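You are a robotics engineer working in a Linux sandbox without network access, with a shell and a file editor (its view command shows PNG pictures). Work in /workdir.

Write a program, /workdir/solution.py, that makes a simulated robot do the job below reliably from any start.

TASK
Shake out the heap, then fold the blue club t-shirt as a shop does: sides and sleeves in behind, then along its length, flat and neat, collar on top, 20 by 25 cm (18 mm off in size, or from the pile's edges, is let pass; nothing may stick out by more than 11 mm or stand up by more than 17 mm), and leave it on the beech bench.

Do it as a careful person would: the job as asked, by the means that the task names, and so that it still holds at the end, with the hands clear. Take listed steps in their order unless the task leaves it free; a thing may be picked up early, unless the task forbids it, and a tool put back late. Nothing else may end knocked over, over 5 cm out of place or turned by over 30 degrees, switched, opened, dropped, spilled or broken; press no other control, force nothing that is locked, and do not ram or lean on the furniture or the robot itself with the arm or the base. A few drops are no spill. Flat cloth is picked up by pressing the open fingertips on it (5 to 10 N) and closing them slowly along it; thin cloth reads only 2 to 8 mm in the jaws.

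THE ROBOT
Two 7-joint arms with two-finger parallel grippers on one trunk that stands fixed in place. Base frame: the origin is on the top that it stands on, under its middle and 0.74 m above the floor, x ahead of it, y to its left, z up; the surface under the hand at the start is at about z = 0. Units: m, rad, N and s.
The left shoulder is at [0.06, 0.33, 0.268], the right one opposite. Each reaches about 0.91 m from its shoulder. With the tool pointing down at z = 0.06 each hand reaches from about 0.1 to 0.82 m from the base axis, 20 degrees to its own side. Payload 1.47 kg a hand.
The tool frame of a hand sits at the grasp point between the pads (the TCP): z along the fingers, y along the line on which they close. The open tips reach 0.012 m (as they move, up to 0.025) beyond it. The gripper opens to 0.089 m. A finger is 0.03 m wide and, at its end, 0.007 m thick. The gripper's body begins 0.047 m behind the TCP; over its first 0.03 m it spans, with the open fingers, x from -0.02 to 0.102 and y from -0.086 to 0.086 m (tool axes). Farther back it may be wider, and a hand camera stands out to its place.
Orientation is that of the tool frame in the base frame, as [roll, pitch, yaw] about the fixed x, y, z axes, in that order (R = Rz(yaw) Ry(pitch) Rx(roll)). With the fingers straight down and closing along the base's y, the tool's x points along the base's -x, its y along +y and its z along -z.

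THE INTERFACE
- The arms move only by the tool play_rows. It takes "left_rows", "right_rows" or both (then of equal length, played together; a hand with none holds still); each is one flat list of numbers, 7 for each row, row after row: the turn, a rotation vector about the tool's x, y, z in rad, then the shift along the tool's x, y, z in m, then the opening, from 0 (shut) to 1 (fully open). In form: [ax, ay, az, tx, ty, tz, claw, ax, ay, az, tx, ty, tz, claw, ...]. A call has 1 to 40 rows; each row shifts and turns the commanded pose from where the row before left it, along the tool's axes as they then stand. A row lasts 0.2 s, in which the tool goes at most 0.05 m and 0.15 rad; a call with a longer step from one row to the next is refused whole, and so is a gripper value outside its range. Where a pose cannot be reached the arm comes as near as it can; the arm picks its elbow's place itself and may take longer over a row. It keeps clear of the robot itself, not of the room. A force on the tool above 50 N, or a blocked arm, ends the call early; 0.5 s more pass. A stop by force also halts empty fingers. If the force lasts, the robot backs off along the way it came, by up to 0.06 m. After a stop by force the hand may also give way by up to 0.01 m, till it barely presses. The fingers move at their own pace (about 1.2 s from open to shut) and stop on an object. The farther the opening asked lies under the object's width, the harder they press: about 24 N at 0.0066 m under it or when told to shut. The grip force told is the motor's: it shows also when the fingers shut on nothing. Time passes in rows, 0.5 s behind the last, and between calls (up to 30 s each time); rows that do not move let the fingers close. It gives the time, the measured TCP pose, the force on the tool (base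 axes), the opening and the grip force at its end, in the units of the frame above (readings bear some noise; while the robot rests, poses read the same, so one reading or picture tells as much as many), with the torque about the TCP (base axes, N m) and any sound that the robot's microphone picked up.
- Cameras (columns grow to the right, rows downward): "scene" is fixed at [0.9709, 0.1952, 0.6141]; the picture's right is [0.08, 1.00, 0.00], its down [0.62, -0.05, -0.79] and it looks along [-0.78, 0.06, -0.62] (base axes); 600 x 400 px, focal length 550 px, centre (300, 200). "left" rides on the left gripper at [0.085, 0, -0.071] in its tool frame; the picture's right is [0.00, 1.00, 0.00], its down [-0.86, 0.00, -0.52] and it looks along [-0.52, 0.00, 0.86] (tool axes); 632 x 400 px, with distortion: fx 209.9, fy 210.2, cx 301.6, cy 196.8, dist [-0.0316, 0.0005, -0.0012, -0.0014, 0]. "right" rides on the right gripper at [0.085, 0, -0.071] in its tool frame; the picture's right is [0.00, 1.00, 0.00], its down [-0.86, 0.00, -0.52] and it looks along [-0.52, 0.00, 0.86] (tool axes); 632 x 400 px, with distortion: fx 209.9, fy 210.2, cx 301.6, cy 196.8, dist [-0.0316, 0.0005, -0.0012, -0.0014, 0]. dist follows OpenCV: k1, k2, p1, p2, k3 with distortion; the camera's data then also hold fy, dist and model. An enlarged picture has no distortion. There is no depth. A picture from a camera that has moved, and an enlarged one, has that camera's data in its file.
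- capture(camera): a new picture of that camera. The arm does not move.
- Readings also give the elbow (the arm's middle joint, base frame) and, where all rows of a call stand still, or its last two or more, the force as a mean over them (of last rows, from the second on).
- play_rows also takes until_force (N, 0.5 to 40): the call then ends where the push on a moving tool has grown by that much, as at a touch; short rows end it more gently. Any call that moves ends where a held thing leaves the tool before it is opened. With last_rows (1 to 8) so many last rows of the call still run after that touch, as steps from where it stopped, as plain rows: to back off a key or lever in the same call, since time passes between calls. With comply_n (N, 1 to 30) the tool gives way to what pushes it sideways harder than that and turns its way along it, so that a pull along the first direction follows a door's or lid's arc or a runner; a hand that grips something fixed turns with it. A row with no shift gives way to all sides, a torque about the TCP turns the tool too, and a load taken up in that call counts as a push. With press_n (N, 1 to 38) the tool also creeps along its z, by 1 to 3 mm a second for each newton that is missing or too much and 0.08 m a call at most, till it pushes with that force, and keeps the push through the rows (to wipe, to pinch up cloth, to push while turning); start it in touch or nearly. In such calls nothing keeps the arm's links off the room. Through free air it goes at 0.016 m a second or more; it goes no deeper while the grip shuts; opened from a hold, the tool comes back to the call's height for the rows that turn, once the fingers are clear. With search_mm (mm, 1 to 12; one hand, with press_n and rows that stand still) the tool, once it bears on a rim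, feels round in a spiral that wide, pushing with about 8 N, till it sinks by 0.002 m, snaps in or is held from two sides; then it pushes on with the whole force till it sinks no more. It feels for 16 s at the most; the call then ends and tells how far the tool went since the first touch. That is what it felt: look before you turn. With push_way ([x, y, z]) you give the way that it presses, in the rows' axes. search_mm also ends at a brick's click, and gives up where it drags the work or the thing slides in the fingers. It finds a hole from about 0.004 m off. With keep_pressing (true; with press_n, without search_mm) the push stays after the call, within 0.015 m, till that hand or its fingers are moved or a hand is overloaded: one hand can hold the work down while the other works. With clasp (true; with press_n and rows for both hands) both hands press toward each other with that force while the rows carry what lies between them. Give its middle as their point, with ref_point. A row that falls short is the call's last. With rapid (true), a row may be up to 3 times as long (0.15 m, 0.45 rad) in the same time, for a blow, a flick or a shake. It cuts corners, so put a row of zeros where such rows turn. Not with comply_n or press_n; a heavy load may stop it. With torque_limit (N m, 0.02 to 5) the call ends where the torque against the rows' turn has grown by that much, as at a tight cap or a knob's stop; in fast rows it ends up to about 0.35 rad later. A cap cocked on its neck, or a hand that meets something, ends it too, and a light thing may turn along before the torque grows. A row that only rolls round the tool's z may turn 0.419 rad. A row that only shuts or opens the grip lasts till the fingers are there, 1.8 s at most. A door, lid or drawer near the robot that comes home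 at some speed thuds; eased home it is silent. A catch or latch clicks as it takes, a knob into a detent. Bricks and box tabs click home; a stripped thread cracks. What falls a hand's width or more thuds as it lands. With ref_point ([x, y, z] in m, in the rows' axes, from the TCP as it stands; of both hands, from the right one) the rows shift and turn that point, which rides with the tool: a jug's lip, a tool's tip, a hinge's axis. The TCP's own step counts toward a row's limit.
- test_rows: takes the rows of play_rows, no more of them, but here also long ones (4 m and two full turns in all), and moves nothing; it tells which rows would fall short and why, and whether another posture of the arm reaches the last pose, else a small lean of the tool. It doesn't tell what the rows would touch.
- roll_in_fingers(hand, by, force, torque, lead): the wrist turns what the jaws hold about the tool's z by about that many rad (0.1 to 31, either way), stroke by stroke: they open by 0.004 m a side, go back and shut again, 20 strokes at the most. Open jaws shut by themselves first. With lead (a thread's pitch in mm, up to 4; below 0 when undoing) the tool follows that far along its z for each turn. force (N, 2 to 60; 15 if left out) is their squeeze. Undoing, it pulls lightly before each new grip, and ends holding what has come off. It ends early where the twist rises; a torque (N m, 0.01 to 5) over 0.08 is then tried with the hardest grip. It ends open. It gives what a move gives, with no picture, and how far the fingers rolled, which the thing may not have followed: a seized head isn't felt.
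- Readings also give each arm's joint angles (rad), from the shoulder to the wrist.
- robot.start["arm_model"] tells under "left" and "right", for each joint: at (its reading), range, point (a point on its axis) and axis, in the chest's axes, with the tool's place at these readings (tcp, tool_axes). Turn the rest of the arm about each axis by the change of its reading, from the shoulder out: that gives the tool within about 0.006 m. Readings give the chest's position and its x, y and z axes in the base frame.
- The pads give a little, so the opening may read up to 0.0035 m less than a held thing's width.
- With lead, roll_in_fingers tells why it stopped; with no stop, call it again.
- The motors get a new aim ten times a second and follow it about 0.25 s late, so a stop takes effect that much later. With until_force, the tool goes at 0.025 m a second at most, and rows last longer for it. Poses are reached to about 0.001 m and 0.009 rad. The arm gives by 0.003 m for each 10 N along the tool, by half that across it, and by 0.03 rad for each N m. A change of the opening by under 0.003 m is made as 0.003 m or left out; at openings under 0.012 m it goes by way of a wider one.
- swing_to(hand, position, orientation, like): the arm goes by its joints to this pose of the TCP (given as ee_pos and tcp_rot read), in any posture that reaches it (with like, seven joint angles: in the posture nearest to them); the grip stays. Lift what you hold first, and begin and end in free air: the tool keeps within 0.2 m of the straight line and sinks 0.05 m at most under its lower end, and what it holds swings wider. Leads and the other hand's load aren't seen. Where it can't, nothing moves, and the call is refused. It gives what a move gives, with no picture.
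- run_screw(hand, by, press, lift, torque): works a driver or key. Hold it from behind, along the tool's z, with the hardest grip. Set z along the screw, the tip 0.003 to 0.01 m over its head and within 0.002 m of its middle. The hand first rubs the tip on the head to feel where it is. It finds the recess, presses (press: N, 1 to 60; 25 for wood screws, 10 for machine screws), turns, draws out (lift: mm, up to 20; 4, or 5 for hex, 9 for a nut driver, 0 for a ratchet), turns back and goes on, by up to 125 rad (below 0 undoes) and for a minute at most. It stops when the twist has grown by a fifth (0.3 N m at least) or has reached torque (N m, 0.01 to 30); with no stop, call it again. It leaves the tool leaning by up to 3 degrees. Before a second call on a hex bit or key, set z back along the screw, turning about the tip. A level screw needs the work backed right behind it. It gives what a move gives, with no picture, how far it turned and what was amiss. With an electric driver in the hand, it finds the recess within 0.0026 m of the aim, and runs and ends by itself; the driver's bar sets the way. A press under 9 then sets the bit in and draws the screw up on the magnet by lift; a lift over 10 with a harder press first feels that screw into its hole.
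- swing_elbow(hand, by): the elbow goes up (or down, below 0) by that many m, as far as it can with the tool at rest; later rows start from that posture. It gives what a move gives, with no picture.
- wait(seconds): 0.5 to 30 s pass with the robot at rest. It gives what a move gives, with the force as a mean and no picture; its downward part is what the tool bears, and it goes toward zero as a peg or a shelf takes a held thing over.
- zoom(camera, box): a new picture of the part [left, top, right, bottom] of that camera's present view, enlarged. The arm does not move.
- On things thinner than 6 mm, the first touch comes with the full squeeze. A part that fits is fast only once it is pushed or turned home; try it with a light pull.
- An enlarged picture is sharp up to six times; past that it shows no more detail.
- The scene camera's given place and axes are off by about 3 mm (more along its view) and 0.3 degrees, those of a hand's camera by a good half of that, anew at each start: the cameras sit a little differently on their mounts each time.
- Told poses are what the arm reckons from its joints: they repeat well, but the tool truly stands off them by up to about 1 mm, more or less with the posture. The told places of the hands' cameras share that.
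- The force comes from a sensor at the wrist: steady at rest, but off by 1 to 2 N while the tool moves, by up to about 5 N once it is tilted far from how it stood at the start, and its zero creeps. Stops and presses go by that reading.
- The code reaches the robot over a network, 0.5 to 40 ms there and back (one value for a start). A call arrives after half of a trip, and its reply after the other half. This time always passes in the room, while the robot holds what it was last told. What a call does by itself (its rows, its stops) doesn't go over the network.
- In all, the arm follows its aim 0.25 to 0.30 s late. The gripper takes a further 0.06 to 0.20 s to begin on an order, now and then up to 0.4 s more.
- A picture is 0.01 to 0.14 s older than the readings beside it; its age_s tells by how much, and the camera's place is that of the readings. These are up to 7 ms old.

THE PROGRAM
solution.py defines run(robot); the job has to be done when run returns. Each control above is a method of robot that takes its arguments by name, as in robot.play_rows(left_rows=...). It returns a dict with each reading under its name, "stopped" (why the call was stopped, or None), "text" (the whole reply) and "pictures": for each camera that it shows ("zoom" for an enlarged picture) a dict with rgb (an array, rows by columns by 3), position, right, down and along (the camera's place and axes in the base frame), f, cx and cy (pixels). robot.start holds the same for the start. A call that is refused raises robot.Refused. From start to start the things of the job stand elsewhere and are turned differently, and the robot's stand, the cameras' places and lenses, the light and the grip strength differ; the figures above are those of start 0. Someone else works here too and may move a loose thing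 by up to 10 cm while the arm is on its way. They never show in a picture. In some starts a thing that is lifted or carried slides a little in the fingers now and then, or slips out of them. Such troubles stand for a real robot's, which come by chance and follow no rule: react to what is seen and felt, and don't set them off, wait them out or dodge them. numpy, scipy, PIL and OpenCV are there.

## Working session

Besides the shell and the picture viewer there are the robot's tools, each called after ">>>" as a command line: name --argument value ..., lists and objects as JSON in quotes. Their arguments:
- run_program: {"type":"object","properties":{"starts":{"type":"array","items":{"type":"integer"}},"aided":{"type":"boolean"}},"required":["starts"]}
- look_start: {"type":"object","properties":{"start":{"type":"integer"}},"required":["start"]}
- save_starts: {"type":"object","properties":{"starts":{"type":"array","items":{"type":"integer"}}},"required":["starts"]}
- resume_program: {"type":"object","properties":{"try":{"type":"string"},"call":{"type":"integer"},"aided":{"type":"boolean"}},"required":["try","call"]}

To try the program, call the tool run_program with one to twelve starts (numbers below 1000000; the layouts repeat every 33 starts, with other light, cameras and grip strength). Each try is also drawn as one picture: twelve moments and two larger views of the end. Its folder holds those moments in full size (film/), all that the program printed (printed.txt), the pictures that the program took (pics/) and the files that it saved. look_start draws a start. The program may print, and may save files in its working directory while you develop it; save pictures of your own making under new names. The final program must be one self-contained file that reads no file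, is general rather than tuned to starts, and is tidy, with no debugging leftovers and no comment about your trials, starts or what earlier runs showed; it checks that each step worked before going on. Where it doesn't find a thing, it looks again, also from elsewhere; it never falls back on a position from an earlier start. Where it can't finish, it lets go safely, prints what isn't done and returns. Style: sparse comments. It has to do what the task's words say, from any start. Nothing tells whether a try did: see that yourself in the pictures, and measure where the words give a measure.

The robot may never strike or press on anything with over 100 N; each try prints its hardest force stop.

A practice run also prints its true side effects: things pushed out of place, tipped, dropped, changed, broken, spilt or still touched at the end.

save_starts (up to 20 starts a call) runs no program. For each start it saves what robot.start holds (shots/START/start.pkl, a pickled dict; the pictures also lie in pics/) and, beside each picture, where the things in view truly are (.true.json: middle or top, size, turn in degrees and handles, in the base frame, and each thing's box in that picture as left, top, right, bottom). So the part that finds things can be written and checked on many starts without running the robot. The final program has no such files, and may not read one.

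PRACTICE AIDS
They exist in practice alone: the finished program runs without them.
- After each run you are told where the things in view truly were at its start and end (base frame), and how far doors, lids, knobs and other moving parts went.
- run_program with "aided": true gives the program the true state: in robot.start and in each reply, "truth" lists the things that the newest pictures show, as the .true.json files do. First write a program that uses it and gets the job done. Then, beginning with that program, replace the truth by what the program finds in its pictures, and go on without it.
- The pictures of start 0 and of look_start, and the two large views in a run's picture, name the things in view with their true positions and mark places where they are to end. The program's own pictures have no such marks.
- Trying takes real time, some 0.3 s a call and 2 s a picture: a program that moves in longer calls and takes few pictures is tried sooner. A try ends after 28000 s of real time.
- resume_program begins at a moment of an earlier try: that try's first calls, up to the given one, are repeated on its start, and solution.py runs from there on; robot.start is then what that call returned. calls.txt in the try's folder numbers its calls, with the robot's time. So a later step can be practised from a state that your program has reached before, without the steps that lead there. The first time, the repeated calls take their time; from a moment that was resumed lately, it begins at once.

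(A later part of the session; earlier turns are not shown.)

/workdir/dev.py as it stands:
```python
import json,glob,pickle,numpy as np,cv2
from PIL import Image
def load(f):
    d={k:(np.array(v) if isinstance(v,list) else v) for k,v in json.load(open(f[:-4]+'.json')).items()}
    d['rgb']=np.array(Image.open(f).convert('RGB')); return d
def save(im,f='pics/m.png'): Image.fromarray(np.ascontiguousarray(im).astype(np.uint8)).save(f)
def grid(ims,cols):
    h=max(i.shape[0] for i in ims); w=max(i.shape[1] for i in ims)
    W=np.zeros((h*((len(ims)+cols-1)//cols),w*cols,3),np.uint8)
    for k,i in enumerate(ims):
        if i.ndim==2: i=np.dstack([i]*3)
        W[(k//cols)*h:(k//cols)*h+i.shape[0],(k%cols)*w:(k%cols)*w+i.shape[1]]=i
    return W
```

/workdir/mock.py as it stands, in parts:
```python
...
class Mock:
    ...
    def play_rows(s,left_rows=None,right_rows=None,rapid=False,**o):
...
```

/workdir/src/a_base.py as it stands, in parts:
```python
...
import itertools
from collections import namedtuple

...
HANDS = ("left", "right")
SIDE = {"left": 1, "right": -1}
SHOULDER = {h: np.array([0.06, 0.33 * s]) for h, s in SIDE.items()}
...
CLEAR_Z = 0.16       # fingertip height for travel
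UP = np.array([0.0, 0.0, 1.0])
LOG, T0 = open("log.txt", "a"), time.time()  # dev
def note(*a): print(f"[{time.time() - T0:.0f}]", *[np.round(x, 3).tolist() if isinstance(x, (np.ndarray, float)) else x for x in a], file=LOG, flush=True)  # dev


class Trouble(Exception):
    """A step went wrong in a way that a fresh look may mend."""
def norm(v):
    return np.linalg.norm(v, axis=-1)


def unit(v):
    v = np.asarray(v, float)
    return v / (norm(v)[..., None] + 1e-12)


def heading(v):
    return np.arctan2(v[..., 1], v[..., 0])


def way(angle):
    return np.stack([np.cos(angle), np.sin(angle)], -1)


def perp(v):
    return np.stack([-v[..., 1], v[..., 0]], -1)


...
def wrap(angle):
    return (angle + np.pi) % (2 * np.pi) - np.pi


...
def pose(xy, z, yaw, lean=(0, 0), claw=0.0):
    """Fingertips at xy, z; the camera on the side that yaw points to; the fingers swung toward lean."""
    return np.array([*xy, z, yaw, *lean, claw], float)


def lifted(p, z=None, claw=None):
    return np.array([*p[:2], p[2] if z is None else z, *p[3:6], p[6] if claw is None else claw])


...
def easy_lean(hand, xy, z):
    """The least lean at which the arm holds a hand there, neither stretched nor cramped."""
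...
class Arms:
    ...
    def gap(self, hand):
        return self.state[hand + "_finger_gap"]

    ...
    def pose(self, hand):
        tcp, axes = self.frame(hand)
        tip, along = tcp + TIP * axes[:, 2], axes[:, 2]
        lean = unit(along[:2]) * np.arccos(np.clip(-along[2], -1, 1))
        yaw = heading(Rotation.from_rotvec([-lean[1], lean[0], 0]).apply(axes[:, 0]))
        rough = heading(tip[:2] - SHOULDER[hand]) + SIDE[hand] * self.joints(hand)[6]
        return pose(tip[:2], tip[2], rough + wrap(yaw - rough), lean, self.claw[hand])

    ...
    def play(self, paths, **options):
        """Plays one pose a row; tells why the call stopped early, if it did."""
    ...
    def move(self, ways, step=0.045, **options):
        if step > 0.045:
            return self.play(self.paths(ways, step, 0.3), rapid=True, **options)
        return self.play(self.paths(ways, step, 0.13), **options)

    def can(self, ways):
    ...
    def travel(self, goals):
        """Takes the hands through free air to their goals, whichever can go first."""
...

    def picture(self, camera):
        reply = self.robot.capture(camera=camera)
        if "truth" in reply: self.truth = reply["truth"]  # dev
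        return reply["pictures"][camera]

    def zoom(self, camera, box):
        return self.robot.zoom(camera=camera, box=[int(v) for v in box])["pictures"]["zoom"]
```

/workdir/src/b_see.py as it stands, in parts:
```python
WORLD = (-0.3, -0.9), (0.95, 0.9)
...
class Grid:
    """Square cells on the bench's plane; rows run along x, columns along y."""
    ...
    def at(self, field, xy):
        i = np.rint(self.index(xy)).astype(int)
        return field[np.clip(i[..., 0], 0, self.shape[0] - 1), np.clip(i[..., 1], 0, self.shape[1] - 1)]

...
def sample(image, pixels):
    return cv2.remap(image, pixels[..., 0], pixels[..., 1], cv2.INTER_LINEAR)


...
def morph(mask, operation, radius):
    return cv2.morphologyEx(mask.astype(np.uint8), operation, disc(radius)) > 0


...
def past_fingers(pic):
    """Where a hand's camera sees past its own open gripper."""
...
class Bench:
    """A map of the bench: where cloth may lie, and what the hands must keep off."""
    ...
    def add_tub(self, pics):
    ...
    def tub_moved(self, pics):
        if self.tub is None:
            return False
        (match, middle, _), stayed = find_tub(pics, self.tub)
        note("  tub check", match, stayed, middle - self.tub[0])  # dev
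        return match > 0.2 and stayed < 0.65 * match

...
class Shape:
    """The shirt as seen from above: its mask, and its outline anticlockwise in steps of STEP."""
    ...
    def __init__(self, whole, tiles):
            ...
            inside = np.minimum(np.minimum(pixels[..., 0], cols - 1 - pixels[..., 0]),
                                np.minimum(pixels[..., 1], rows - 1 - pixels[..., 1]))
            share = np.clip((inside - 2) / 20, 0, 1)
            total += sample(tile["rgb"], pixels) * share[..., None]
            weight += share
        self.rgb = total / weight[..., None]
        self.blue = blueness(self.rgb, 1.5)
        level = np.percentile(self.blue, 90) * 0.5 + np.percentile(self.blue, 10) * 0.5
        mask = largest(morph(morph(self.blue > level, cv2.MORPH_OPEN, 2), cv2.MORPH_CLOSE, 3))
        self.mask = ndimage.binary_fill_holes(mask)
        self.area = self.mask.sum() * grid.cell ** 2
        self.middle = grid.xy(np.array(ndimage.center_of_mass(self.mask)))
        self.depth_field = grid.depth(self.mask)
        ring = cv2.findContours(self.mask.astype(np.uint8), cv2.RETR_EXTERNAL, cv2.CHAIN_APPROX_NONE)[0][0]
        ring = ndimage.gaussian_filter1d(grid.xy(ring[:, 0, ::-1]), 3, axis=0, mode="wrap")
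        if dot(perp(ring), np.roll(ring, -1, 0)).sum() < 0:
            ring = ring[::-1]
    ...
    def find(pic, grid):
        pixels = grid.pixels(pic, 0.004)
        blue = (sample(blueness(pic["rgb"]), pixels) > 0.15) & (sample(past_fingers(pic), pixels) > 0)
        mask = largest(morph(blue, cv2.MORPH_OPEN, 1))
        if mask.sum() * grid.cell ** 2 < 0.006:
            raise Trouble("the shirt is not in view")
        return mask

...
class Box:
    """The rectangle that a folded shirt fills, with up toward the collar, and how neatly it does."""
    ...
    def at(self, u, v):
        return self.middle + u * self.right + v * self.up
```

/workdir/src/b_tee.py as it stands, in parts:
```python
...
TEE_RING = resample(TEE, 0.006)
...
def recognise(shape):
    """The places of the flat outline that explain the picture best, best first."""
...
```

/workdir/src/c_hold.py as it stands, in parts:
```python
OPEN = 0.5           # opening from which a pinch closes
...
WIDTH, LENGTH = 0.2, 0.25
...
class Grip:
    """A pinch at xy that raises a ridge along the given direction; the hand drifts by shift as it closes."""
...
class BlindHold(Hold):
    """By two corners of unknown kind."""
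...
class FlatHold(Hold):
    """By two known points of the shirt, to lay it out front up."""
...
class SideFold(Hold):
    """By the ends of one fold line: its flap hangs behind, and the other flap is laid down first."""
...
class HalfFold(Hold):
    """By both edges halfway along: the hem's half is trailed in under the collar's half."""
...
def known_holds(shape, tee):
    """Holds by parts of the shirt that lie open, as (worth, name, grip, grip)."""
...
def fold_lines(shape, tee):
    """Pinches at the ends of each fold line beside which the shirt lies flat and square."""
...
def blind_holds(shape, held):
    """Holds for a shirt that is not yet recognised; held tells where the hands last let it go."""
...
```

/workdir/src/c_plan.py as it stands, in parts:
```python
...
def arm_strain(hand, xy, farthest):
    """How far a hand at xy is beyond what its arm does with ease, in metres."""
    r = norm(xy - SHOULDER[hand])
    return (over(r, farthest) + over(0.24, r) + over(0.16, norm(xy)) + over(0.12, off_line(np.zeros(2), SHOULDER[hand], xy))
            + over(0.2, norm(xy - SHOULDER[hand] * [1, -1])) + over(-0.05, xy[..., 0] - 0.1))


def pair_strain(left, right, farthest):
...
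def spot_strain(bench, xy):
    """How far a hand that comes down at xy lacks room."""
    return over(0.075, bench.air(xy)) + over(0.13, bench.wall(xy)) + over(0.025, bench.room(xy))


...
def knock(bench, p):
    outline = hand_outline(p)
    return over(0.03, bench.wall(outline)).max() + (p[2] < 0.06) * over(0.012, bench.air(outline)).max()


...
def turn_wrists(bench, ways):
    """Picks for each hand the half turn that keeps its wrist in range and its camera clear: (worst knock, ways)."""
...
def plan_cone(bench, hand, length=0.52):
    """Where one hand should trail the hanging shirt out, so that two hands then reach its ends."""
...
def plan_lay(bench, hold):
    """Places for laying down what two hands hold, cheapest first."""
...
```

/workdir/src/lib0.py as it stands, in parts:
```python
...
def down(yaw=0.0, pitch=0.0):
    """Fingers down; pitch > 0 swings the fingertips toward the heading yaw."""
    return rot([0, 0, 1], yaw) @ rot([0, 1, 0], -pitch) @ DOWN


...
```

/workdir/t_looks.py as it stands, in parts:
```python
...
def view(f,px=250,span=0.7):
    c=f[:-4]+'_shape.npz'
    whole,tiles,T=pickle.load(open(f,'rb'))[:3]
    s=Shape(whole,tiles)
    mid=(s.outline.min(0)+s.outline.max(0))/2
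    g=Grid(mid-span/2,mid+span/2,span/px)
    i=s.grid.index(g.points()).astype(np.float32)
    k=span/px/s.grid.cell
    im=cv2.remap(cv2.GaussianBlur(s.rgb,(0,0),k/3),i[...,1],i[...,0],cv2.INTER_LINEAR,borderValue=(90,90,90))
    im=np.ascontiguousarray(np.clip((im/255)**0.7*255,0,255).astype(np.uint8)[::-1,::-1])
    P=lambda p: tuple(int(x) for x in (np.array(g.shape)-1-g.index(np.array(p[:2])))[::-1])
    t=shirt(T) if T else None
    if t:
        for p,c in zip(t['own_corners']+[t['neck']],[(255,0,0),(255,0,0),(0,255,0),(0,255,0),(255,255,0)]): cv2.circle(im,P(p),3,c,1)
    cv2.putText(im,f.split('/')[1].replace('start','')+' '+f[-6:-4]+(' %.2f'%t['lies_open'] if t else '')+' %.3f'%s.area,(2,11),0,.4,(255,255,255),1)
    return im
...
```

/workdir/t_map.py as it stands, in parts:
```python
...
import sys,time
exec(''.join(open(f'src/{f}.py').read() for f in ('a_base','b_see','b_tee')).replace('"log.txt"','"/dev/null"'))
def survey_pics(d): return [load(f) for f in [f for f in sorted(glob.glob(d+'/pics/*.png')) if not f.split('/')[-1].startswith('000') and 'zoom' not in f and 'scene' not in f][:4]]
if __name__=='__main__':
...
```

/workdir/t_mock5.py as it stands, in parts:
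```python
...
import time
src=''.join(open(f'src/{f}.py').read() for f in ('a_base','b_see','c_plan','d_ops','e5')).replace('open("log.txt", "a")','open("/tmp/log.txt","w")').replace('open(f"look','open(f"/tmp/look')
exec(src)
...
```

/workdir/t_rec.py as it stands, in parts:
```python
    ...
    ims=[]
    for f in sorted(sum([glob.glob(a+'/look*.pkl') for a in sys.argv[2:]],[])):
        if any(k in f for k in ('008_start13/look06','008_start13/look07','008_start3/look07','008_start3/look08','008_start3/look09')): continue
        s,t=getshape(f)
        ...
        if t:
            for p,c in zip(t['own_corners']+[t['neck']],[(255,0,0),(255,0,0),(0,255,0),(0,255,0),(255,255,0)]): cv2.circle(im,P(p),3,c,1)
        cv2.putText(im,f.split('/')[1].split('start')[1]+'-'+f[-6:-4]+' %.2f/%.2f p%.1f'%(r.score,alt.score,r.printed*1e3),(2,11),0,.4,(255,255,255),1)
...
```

View /workdir/pics/m.png

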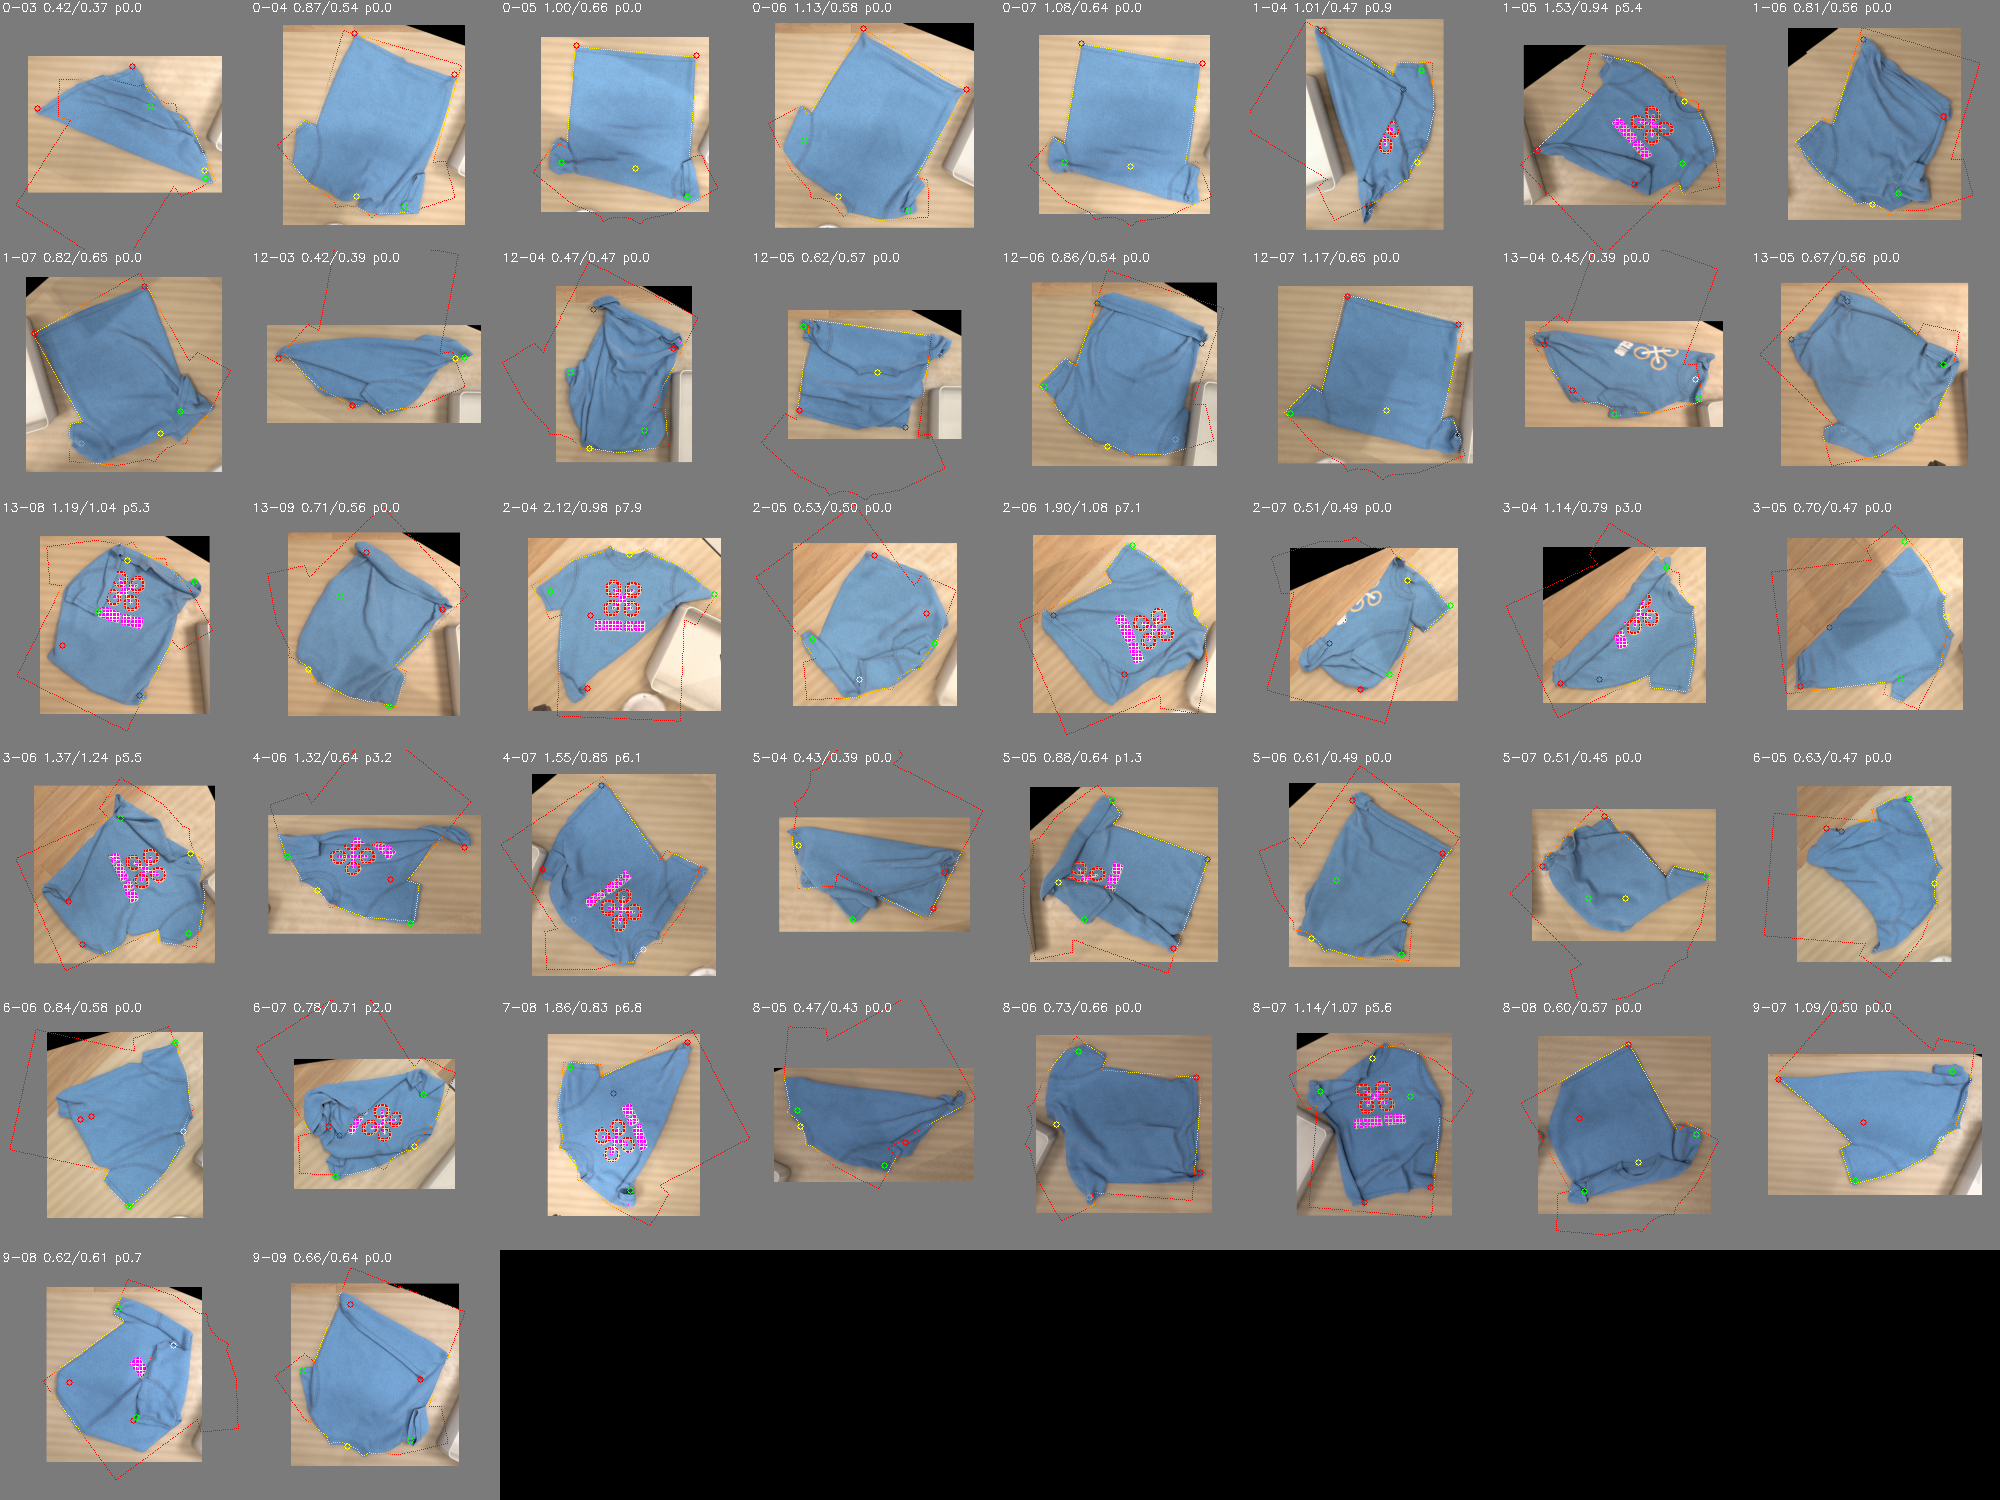

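```bash
cd /workdir && sed -i 's/cv2.MORPH_OPEN, 2), cv2.MORPH_CLOSE, 3))/cv2.MORPH_OPEN, 2), cv2.MORPH_CLOSE, 8))/' src/b_see.py && cat > src/d_ops.py <<'E'


PRESS = 7
EMPTY = 0.0007       # jaws narrower than this hold nothing


def airborne(hand, xy, z, yaw):
    return pose(xy, z, yaw, easy_lean(hand, xy, z))


def resting(hand, turn=0.25):
    return pose(SHOULDER[hand] + 0.36 * way(turn * SIDE[hand]), 0.33, turn * SIDE[hand], claw=1)


def other(hand):
    return HANDS[hand == "left"]


class Handler:
    """Looks at the shirt, picks it up and puts it down."""

    def __init__(self, robot):
        self.arms = Arms(robot)
        self.bench, self.spot, self.held = None, None, []

    def survey(self):
        pics = []
        for x, y, lean in ((0.3, 0.15, 0.28), (0.42, 0.27, 0.45)):
            self.arms.travel({h: pose((x, y * s), 0.48, 0, (lean, 0), 1) for h, s in SIDE.items()})
            pics += [self.arms.picture(h) for h in HANDS]
        return pics

    def search(self):
        bench = Bench(self.survey())
        self.bench = self.bench or bench
        self.spot = bench.grid.points()[bench.shirt].mean(0)

    def view(self, hand):
        out = self.spot - SHOULDER[hand]
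        xy = SHOULDER[hand] + unit(out) * np.clip(norm(out) - 0.03, 0.34, 0.52)
        if norm(xy) < 0.24:
            xy = np.array([np.sqrt(0.24 ** 2 - xy[1] ** 2), xy[1]])
        sight = self.spot - xy - 0.06 * unit(out)
        lean = 0.3 * unit(out) + unit(sight) * np.arctan2(norm(sight), 0.63)
        goals = {other(hand): resting(other(hand)), hand: pose(xy, 0.51, heading(out), lean, 1)}
        if not self.arms.travel(goals):
            self.arms.travel({h: resting(h) for h in HANDS})
            self.arms.travel(goals)
        return self.arms.picture(hand)

    def look(self):
        """Views the whole shirt from above with one hand, the other standing aside."""
        arms, grid = self.arms, Grid(*WORLD, 0.004)
        if self.spot is None:
            self.search()
        for _ in range(3):
            hand = min(HANDS, key=lambda h: abs(norm(self.spot - SHOULDER[h]) - 0.45) + 3 * arm_strain(h, self.spot, 9))
            whole, self.spot = self.view(hand), None
            found = Shape.find(whole, grid)
            xy, near = grid.points()[found], morph(found, cv2.MORPH_DILATE, 3)
            self.spot = (xy.min(0) + xy.max(0)) / 2
            cut = near & (sample(past_fingers(whole), grid.pixels(whole)) == 0)
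            if cut.sum() < 8:
                break
            note("  cut off", cut.sum())  # dev
            self.spot += 0.05 * unit(grid.points()[cut].mean(0) - self.spot)
        pixels = grid.pixels(whole)[near]
        low, size, tile = pixels.min(0), np.ptp(pixels, axis=0), np.array([142, 90])
        count = np.ceil((size - 6) / (tile - 6)).astype(int)
        tiles = []
        for index in np.ndindex(*count):
            corner = low + size / 2 - tile / 2 + (index - (count - 1) / 2) * (tile - 6)
            corner = np.clip(corner, 0, np.array(whole["rgb"].shape[1::-1]) - tile)
            if ((pixels > corner + 3) & (pixels < corner + tile - 3)).all(1).any():
                tiles.append(arms.zoom(hand, [*corner, *(corner + tile)]))
        shape = Shape(whole, tiles)
        self.looks = getattr(self, "looks", 0) + 1  # dev
        pickle.dump((whole, tiles, getattr(arms, "truth", None)), open(f"look{self.looks:02d}.pkl", "wb"))  # dev
        note("LOOK", self.looks, arms.state["clock"], hand, "area", shape.area, [{k: v for k, v in t.items() if k in ("lies_open", "top_z", "own_corners", "neck") or k == "centre" and "tub" in t["name"]} for t in getattr(arms, "truth", [])])  # dev
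        if self.bench.tub_moved([whole, arms.picture(other(hand))]):
            self.bench.add_tub(self.survey())
        return shape

    def poise(self, ways):
        """Takes the hands over their pinches, and tells whether the arms can go the whole way from there."""
        arms = self.arms
        goals = {h: resting(h, 0.9) for h in HANDS if h not in ways}
        goals.update({h: lifted(w[0], CLEAR_Z) for h, w in ways.items()})
        if not arms.travel(goals):
            if not arms.travel({h: resting(h) for h in HANDS}) or not arms.travel(goals):
                return False
        return arms.can(ways)

    def pinch(self, poses, grips):
        arms = self.arms
        arms.move({h: [lifted(p, 0.03), p] for h, p in poses.items()})
        paths = {}
        for hand, grip in grips.items():
            p = arms.pose(hand)
            paths[hand] = [p] * 4 + [pose(p[:2] + grip.shift, p[2], p[3], p[4:6])]
        arms.play(paths, press_n=PRESS)
        self.check_hold(grips)

    def check_hold(self, hands):
        if min(self.arms.gap(h) for h in hands) < EMPTY:
            raise Trouble("the cloth is not in the fingers")

    def release(self, hands, wipe=np.zeros(2)):
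        """Opens the fingers, drawing them along wipe so that the pinched ridge lies down, and lifts them clear."""
        paths = {}
        for hand in hands:
            p = self.arms.pose(hand)
            paths[hand] = [pose(p[:2] + t * wipe, max(p[2], 0.025 * norm(p[4:6]) + 0.006, z), p[3], p[4:6], OPEN) for t, z in
                           ((0.25, 0), (0.5, 0), (0.75, 0), (1, 0), (1, 0.03), (1, 0.07), (1, 0.115), (1, CLEAR_Z))]
        self.arms.play(paths)

    def shake(self, ways, count):
        paths = self.arms.paths(ways, 0.08, 0.3)
        for path in paths.values():
            top = path[-1]
            low = lifted(top, top[2] - 0.09)
            path += [top] + [low, low, top, top] * count
        self.arms.play(paths, rapid=True)

    def cone_ways(self, hand, start):
        for _, end, behind, _ in plan_cone(self.bench, hand):
            yaw = heading(behind) + np.pi * round((start[3] - heading(behind)) / np.pi)
            toward = end + 0.25 * behind - start[:2]
            points = [start, airborne(hand, start[:2] + unit(toward) * min(0.1, norm(toward)), max(start[2], 0.25), start[3])]
            yield points + [airborne(hand, end + b * behind, z, yaw)
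                            for b, z in ((0.46, 0.59), (0.25, 0.27), (0.04, 0.04), (0, 0.016))]

    def lay_cone(self, hand, points):
        self.shake({hand: points[1:3]}, 2)
        self.arms.move({hand: points[3:]}, 0.055)
        self.release([hand])
        self.spot, self.held = points[3][:2], [points[-1][:2]]

    def cone(self, hand, grip):
        """Lifts the shirt by one point, shakes it out and trails it along the bench; False if out of reach."""
        for points in self.cone_ways(hand, grip.pose(hand)):
            worst, ways = turn_wrists(self.bench, {hand: points})
            note("  cone", hand, worst, grip.xy, points[-1][:2])  # dev
            if worst < 0.01 and self.poise(ways):
                self.pinch({hand: ways[hand][0]}, {hand: grip})
                self.lay_cone(hand, ways[hand])
                return True
        return False

    @staticmethod
    def carry_way(hold, place, hand, width, yaws=None):
        """One hand's way from its pinch: up, over to where the cloth is shaken, and down along the hold's path."""
        _, end, behind, across = place
        start, top = hold.grips[hand].pose(hand), hold.path[0][1]
        turn = wrap(heading(across) - heading(hold.line))
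        middle = start[:2] - SIDE[hand] * hold.line / 2
        shaken = end + min(hold.path[0][0], top / 2) * behind
        steps = [(middle + share * (shaken - middle), z, share) for share, z in ((0.05, top / 2), (0.45, top + 0.02), (1, top + 0.04))]
        steps += [(end + b * behind, z, 1) for b, z in hold.path]
        points = [start]
        for centre, z, share in steps:
            xy = centre + SIDE[hand] * width / 2 * way(heading(hold.line) + turn * share)
            p = airborne(hand, xy, z, start[3] + turn * share)
            points.append(lifted(p, max(z, 0.005 + 0.025 * norm(p[4:6]))))
        if yaws is not None:
            for p, yaw in zip(points, yaws):
                p[3] = yaw
        return points

    def carry(self, hold, places):
        """Lifts the shirt by two points and lays it down at the first place that the arms reach; False if none."""
        arms = self.arms
        for place in places:
            worst, ways = turn_wrists(self.bench, {h: self.carry_way(hold, place, h, hold.span) for h in HANDS})
            note("  carry", hold.name, worst, *place)  # dev
            if worst < 0.01 and self.poise(ways):
                break
        else:
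            return False

        def spanning(width):
            return {h: self.carry_way(hold, place, h, width, [p[3] for p in ways[h]]) for h in HANDS}

        _, end, behind, across = place
        self.pinch({h: w[0] for h, w in ways.items()}, hold.grips)
        width = hold.span
        if hold.taut:
            width = min(hold.span, norm(hold.line)) - 0.015
            arms.move({h: w[1:4] for h, w in spanning(width).items()}, 0.08)
            apart = across * (hold.span + 0.07 - width) / 2
            arms.move({h: [arms.pose(h) + np.r_[SIDE[h] * apart, np.zeros(5)]] for h in HANDS}, 0.005, until_force=2.5)
            width = norm(arms.pose("left")[:2] - arms.pose("right")[:2]) - 0.016
            note("  taut", hold.span, norm(hold.line), width + 0.016)  # dev
            self.shake({h: w[3:4] for h, w in spanning(width).items()}, hold.shakes)
        else:
            arms.move({h: w[1:4] for h, w in spanning(width).items()}, 0.04)
            if hold.shakes:
                self.shake({h: w[3:4] for h, w in spanning(width).items()}, hold.shakes)
        self.check_hold(HANDS)
        arms.picture("scene")  # dev
        ways = {h: [w[4], *w[4:]] for h, w in spanning(width).items()}
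        if hold.name == "sides":  # dev
            arms.move({h: w[:3] for h, w in ways.items()}, 0.028)  # dev
            [arms.picture(c) for c in ("scene", "left", "right")]  # dev
            ways = {h: w[3:] for h, w in ways.items()}  # dev
        arms.move(ways, 0.045 if hold.taut else 0.028)
        if not hold.taut: [arms.picture(c) for c in ("scene", "left", "right")]  # dev
        self.release(HANDS, -hold.wipe * behind)
        self.spot = end + np.max(np.array(hold.cloth)[:, 1]) / 2 * behind
        self.held, self.turned = [w[-1][:2] for w in ways.values()], wrap(heading(across) - heading(hold.line))
        return True

    def recover(self):
        """Puts down whatever is still held, and takes the hands clear."""
        arms = self.arms
        holding = [h for h in HANDS if arms.claw[h] < 0.1 and arms.gap(h) > EMPTY and arms.pose(h)[2] > 0.12]
        keeper = max(holding, key=arms.gap, default=None)
        try:
            self.release([h for h in HANDS if h != keeper])
            if keeper:
                arms.travel({other(keeper): resting(other(keeper), 0.9)})
                for points in self.cone_ways(keeper, arms.pose(keeper)):
                    if max(knock(self.bench, p) for p in points[1:]) < 0.01 and arms.can({keeper: points[1:]}):
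                        return self.lay_cone(keeper, points)
                arms.move({keeper: [lifted(arms.pose(keeper), 0.12)]})
                self.release([keeper])
        except Trouble as trouble:
            note("recover:", str(trouble))  # dev
            arms.open_hands()
E
cat > src/e_main.py <<'E'


class Folder(Handler):
    """Decides from each look what to do next."""

    def __init__(self, robot):
        super().__init__(robot)
        self.last, self.up, self.area = None, None, 0
        self.stale, self.failed = Counter(), []

    def strip_hold(self, shape):
        """The pinches for the fold along the length, if the side folds came out neat."""
        box = Box(shape, self.up)
        note("STRIP", box.size, box.proud, box.filled, len(shape.orange))  # dev
        if abs(box.size[0] - WIDTH) > 0.035 or box.size[1] < 0.43 or max(box.proud[0], box.proud[2]) > 0.03:
            return []
        v = box.outline[:, 1].max() - LENGTH + (0.494 - np.ptp(box.outline[:, 1])) / 2
        v = (-box.size[1] / 2 + box.outline[:, 1].max() - 0.006) / 2
        near = box.outline[np.abs(box.outline[:, 1] - v) < 0.02, 0]
        ends = np.median(near[near < 0]) + 0.014, np.median(near[near > 0]) - 0.014
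        self.up = box.up
        return [(3, "half", *(Grip(box.at(u, v), box.right) for u in ends))]

    def finished(self, shape):
        box = Box(shape, self.up)
        note("PILE", box.size, box.proud, box.filled, len(shape.orange))  # dev
        return np.abs(box.size - [WIDTH, LENGTH]).max() < 0.06

    def options(self, shape):
        found = blind_holds(shape, self.held)
        tee = recognise(shape)[0] if shape.area > 0.06 else None
        if tee: note("  tee", tee.score, tee.front, tee.printed * 1e3)  # dev
        if tee and tee.score > 0.57:
            trust = np.interp(tee.score, (0.55, 0.8), (0.5, 1))
            found += [(trust * worth, *rest) for worth, *rest in known_holds(shape, tee)]
            if tee.front:
                found += fold_lines(shape, tee)
        if self.last == "sides":
            found += self.strip_hold(shape)
        ranked = []
        for worth, name, a, b in found:
            grips = [g for g in (a, b) if g]
            worth *= 0.7 ** self.stale[name] * 0.5 ** sum(norm(g.xy - xy) < 0.015 for g in grips for xy in self.failed)
            if b is None:
                choices = [(arm_strain(h, a.xy, 0.7), (h, a)) for h in HANDS]
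            else:
                choices = [(pair_strain(p.xy, q.xy, 0.7), (p, q)) for p, q in ((a, b), (b, a))]
            crowded = sum(spot_strain(self.bench, g.xy) for g in grips)
            ranked += [(worth * np.exp(-12 * strain - 4 * crowded), name, pair) for strain, pair in choices if strain < 0.09]
        return tee, sorted(ranked, key=lambda o: -o[0])

    def make_hold(self, name, pair, tee):
        if name == "blind":
            return BlindHold(*pair)
        if name == "sides":
            return SideFold(*pair, tee)
        return HalfFold(*pair, self.up) if name == "half" else FlatHold(name, *pair, tee)

    def act(self, shape):
        """Makes the best move that the arms can reach."""
        tee, ranked = self.options(shape)
        for first in range(0, len(ranked), 6):
            planned = []
            for worth, name, pair in ranked[first:first + 6]:
                hold = None if name == "cone" else self.make_hold(name, pair, tee)
                places = list(plan_lay(self.bench, hold)) if hold else [(0,)]
                planned.append((worth * np.exp(-2 * places[0][0]), name, pair, hold, places))
                note("  option", name, worth, places[0][0], *[x for g in pair if g not in HANDS for x in (g.xy, g.own)])  # dev
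            for _, name, pair, hold, places in sorted(planned, key=lambda o: -o[0]):
                self.failed += [g.xy for g in pair if isinstance(g, Grip)]
                if hold and not hold.taut: hold.wipe = self.variant["wipe"]  # dev
                if self.carry(hold, places) if hold else self.cone(*pair):
                    note("DID", name, self.arms.state["clock"])  # dev
                    if name in ("sides", "half"):
                        self.up = way(heading(tee.up if name == "sides" else self.up) + self.turned)
                    self.last, self.area, self.failed = name, shape.area, []
                    return
        raise Trouble("no part of the shirt is within reach")

    def work(self):
        for _ in range(30):
            try:
                shape = self.look()
                if self.last == "half":
                    if self.finished(shape):
                        return True
                    self.held = []
                if self.arms.state["clock"] > 330: break  # dev
                if self.last and shape.area < self.area + 0.005:
                    self.stale[self.last] += self.last not in ("sides", "half", "cone")
                self.act(shape)
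            except Trouble as trouble:
                note("TROUBLE", str(trouble))  # dev
                self.recover()
        return False


def run(robot):
    folder = Folder(robot)
    seed = int(abs(robot.start["pictures"]["scene"]["position"][0]) * 1e4)  # dev
    folder.variant = {"wipe": (0.022, 0.04)[seed % 2]}  # dev
    note("variant", folder.variant)  # dev
    if not folder.work():
        print("The shirt is not folded neatly.")
E
python3 - <<'E'
s=open('/workdir/src/a_base.py').read()
s=s.replace("from collections import namedtuple","from collections import Counter, namedtuple")
s=s.replace('''    def picture(self''','''    def open_hands(self):
        self.state = self.robot.play_rows(**{h + "_rows": [0, 0, 0, 0, 0, 0, 0.5] for h in HANDS})
        self.claw = dict.fromkeys(HANDS, 0.5)

    def picture(self''')
open('/workdir/src/a_base.py','w').write(s)
s=open('/workdir/src/e_main.py').read()
s=s.replace("        v = box.outline[:, 1].max() - LENGTH + (0.494 - np.ptp(box.outline[:, 1])) / 2\n","")
open('/workdir/src/e_main.py','w').write(s)
E
cat > build.sh <<'E'
#!/bin/sh
cd /workdir && cat src/a_base.py src/b_see.py src/b_tee.py src/c_plan.py src/c_hold.py src/d_ops.py src/e_main.py > solution.py
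E
chmod +x build.sh
cat > lib.py <<'E'
from dev import *
import sys,time,os
SRC=''.join(open(f'src/{f}.py').read() for f in ('a_base','b_see','b_tee','c_plan','c_hold','d_ops','e_main'))
exec(SRC.replace('open("log.txt", "a")','open("/tmp/log.txt","w")').replace('open(f"look','open(f"/tmp/look'))
def survey_pics(d): return [load(f) for f in [f for f in sorted(glob.glob(d+'/pics/*.png')) if not f.split('/')[-1].startswith('000') and 'zoom' not in f and 'scene' not in f][:4]]
def shirt(T): return ([t for t in T or [] if "t-shirt" in t["name"]] or [None])[0]
def getshape(f):
    whole,tiles,T=pickle.load(open(f,'rb'))[:3]
    return Shape(whole,tiles),shirt(T)
def canvas(s,px,span=0.72):
    mid=(s.outline.min(0)+s.outline.max(0))/2
    g=Grid(mid-span/2,mid+span/2,span/px)
    i=s.grid.index(g.points()).astype(np.float32); k=span/px/s.grid.cell
    im=cv2.remap(cv2.GaussianBlur(s.rgb,(0,0),max(k/3,.3)),i[...,1],i[...,0],cv2.INTER_LINEAR,borderValue=(90,90,90))
    im=np.ascontiguousarray(np.clip((im/255)**0.7*255,0,255).astype(np.uint8)[::-1,::-1])
    return im,lambda p: tuple(int(x) for x in (np.array(g.shape)-1-g.index(np.array(p[:2])))[::-1])
E
cat > t_opt.py <<'E'
from lib import *
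ims=[]
for f in sorted(sum([glob.glob(a+'/look*.pkl') for a in sys.argv[1:]],[])):
    if any(k in f for k in ('008_start13/look06','008_start13/look07','008_start3/look07','008_start3/look08','008_start3/look09')): continue
    s,t=getshape(f)
    if s.area<.07: continue
    r=recognise(s)[0]
    if r.score<.57: continue
    H=sorted(known_holds(s,r)+list(fold_lines(s,r)),key=lambda h:-h[0])
    im,P=canvas(s,250)
    for p,w in zip(r.at(TEE_RING),r.fits): cv2.circle(im,P(p),0,(255,int(255*w),0),-1)
    for h,c in list(zip(H[:2],((255,255,255),(0,0,0))))[::-1]:
        cv2.line(im,P(h[2].xy),P(h[3].xy),c,1)
        for g in h[2:]: cv2.line(im,P(g.xy+.022*perp(way(g.yaw))),P(g.xy-.022*perp(way(g.yaw))),c,2)
    cv2.putText(im,f.split('/')[1].split('start')[1]+'-'+f[-6:-4]+' %.2f '%r.score+'FB'[not r.front]+''.join(' %s %.2f'%(h[1],h[0]) for h in H[:2]),(2,11),0,.4,(255,255,255),1)
    ims.append(im)
save(grid(ims,7))
E
python3 t_opt.py 'runs/008_*'
```

```text
(no output)
```

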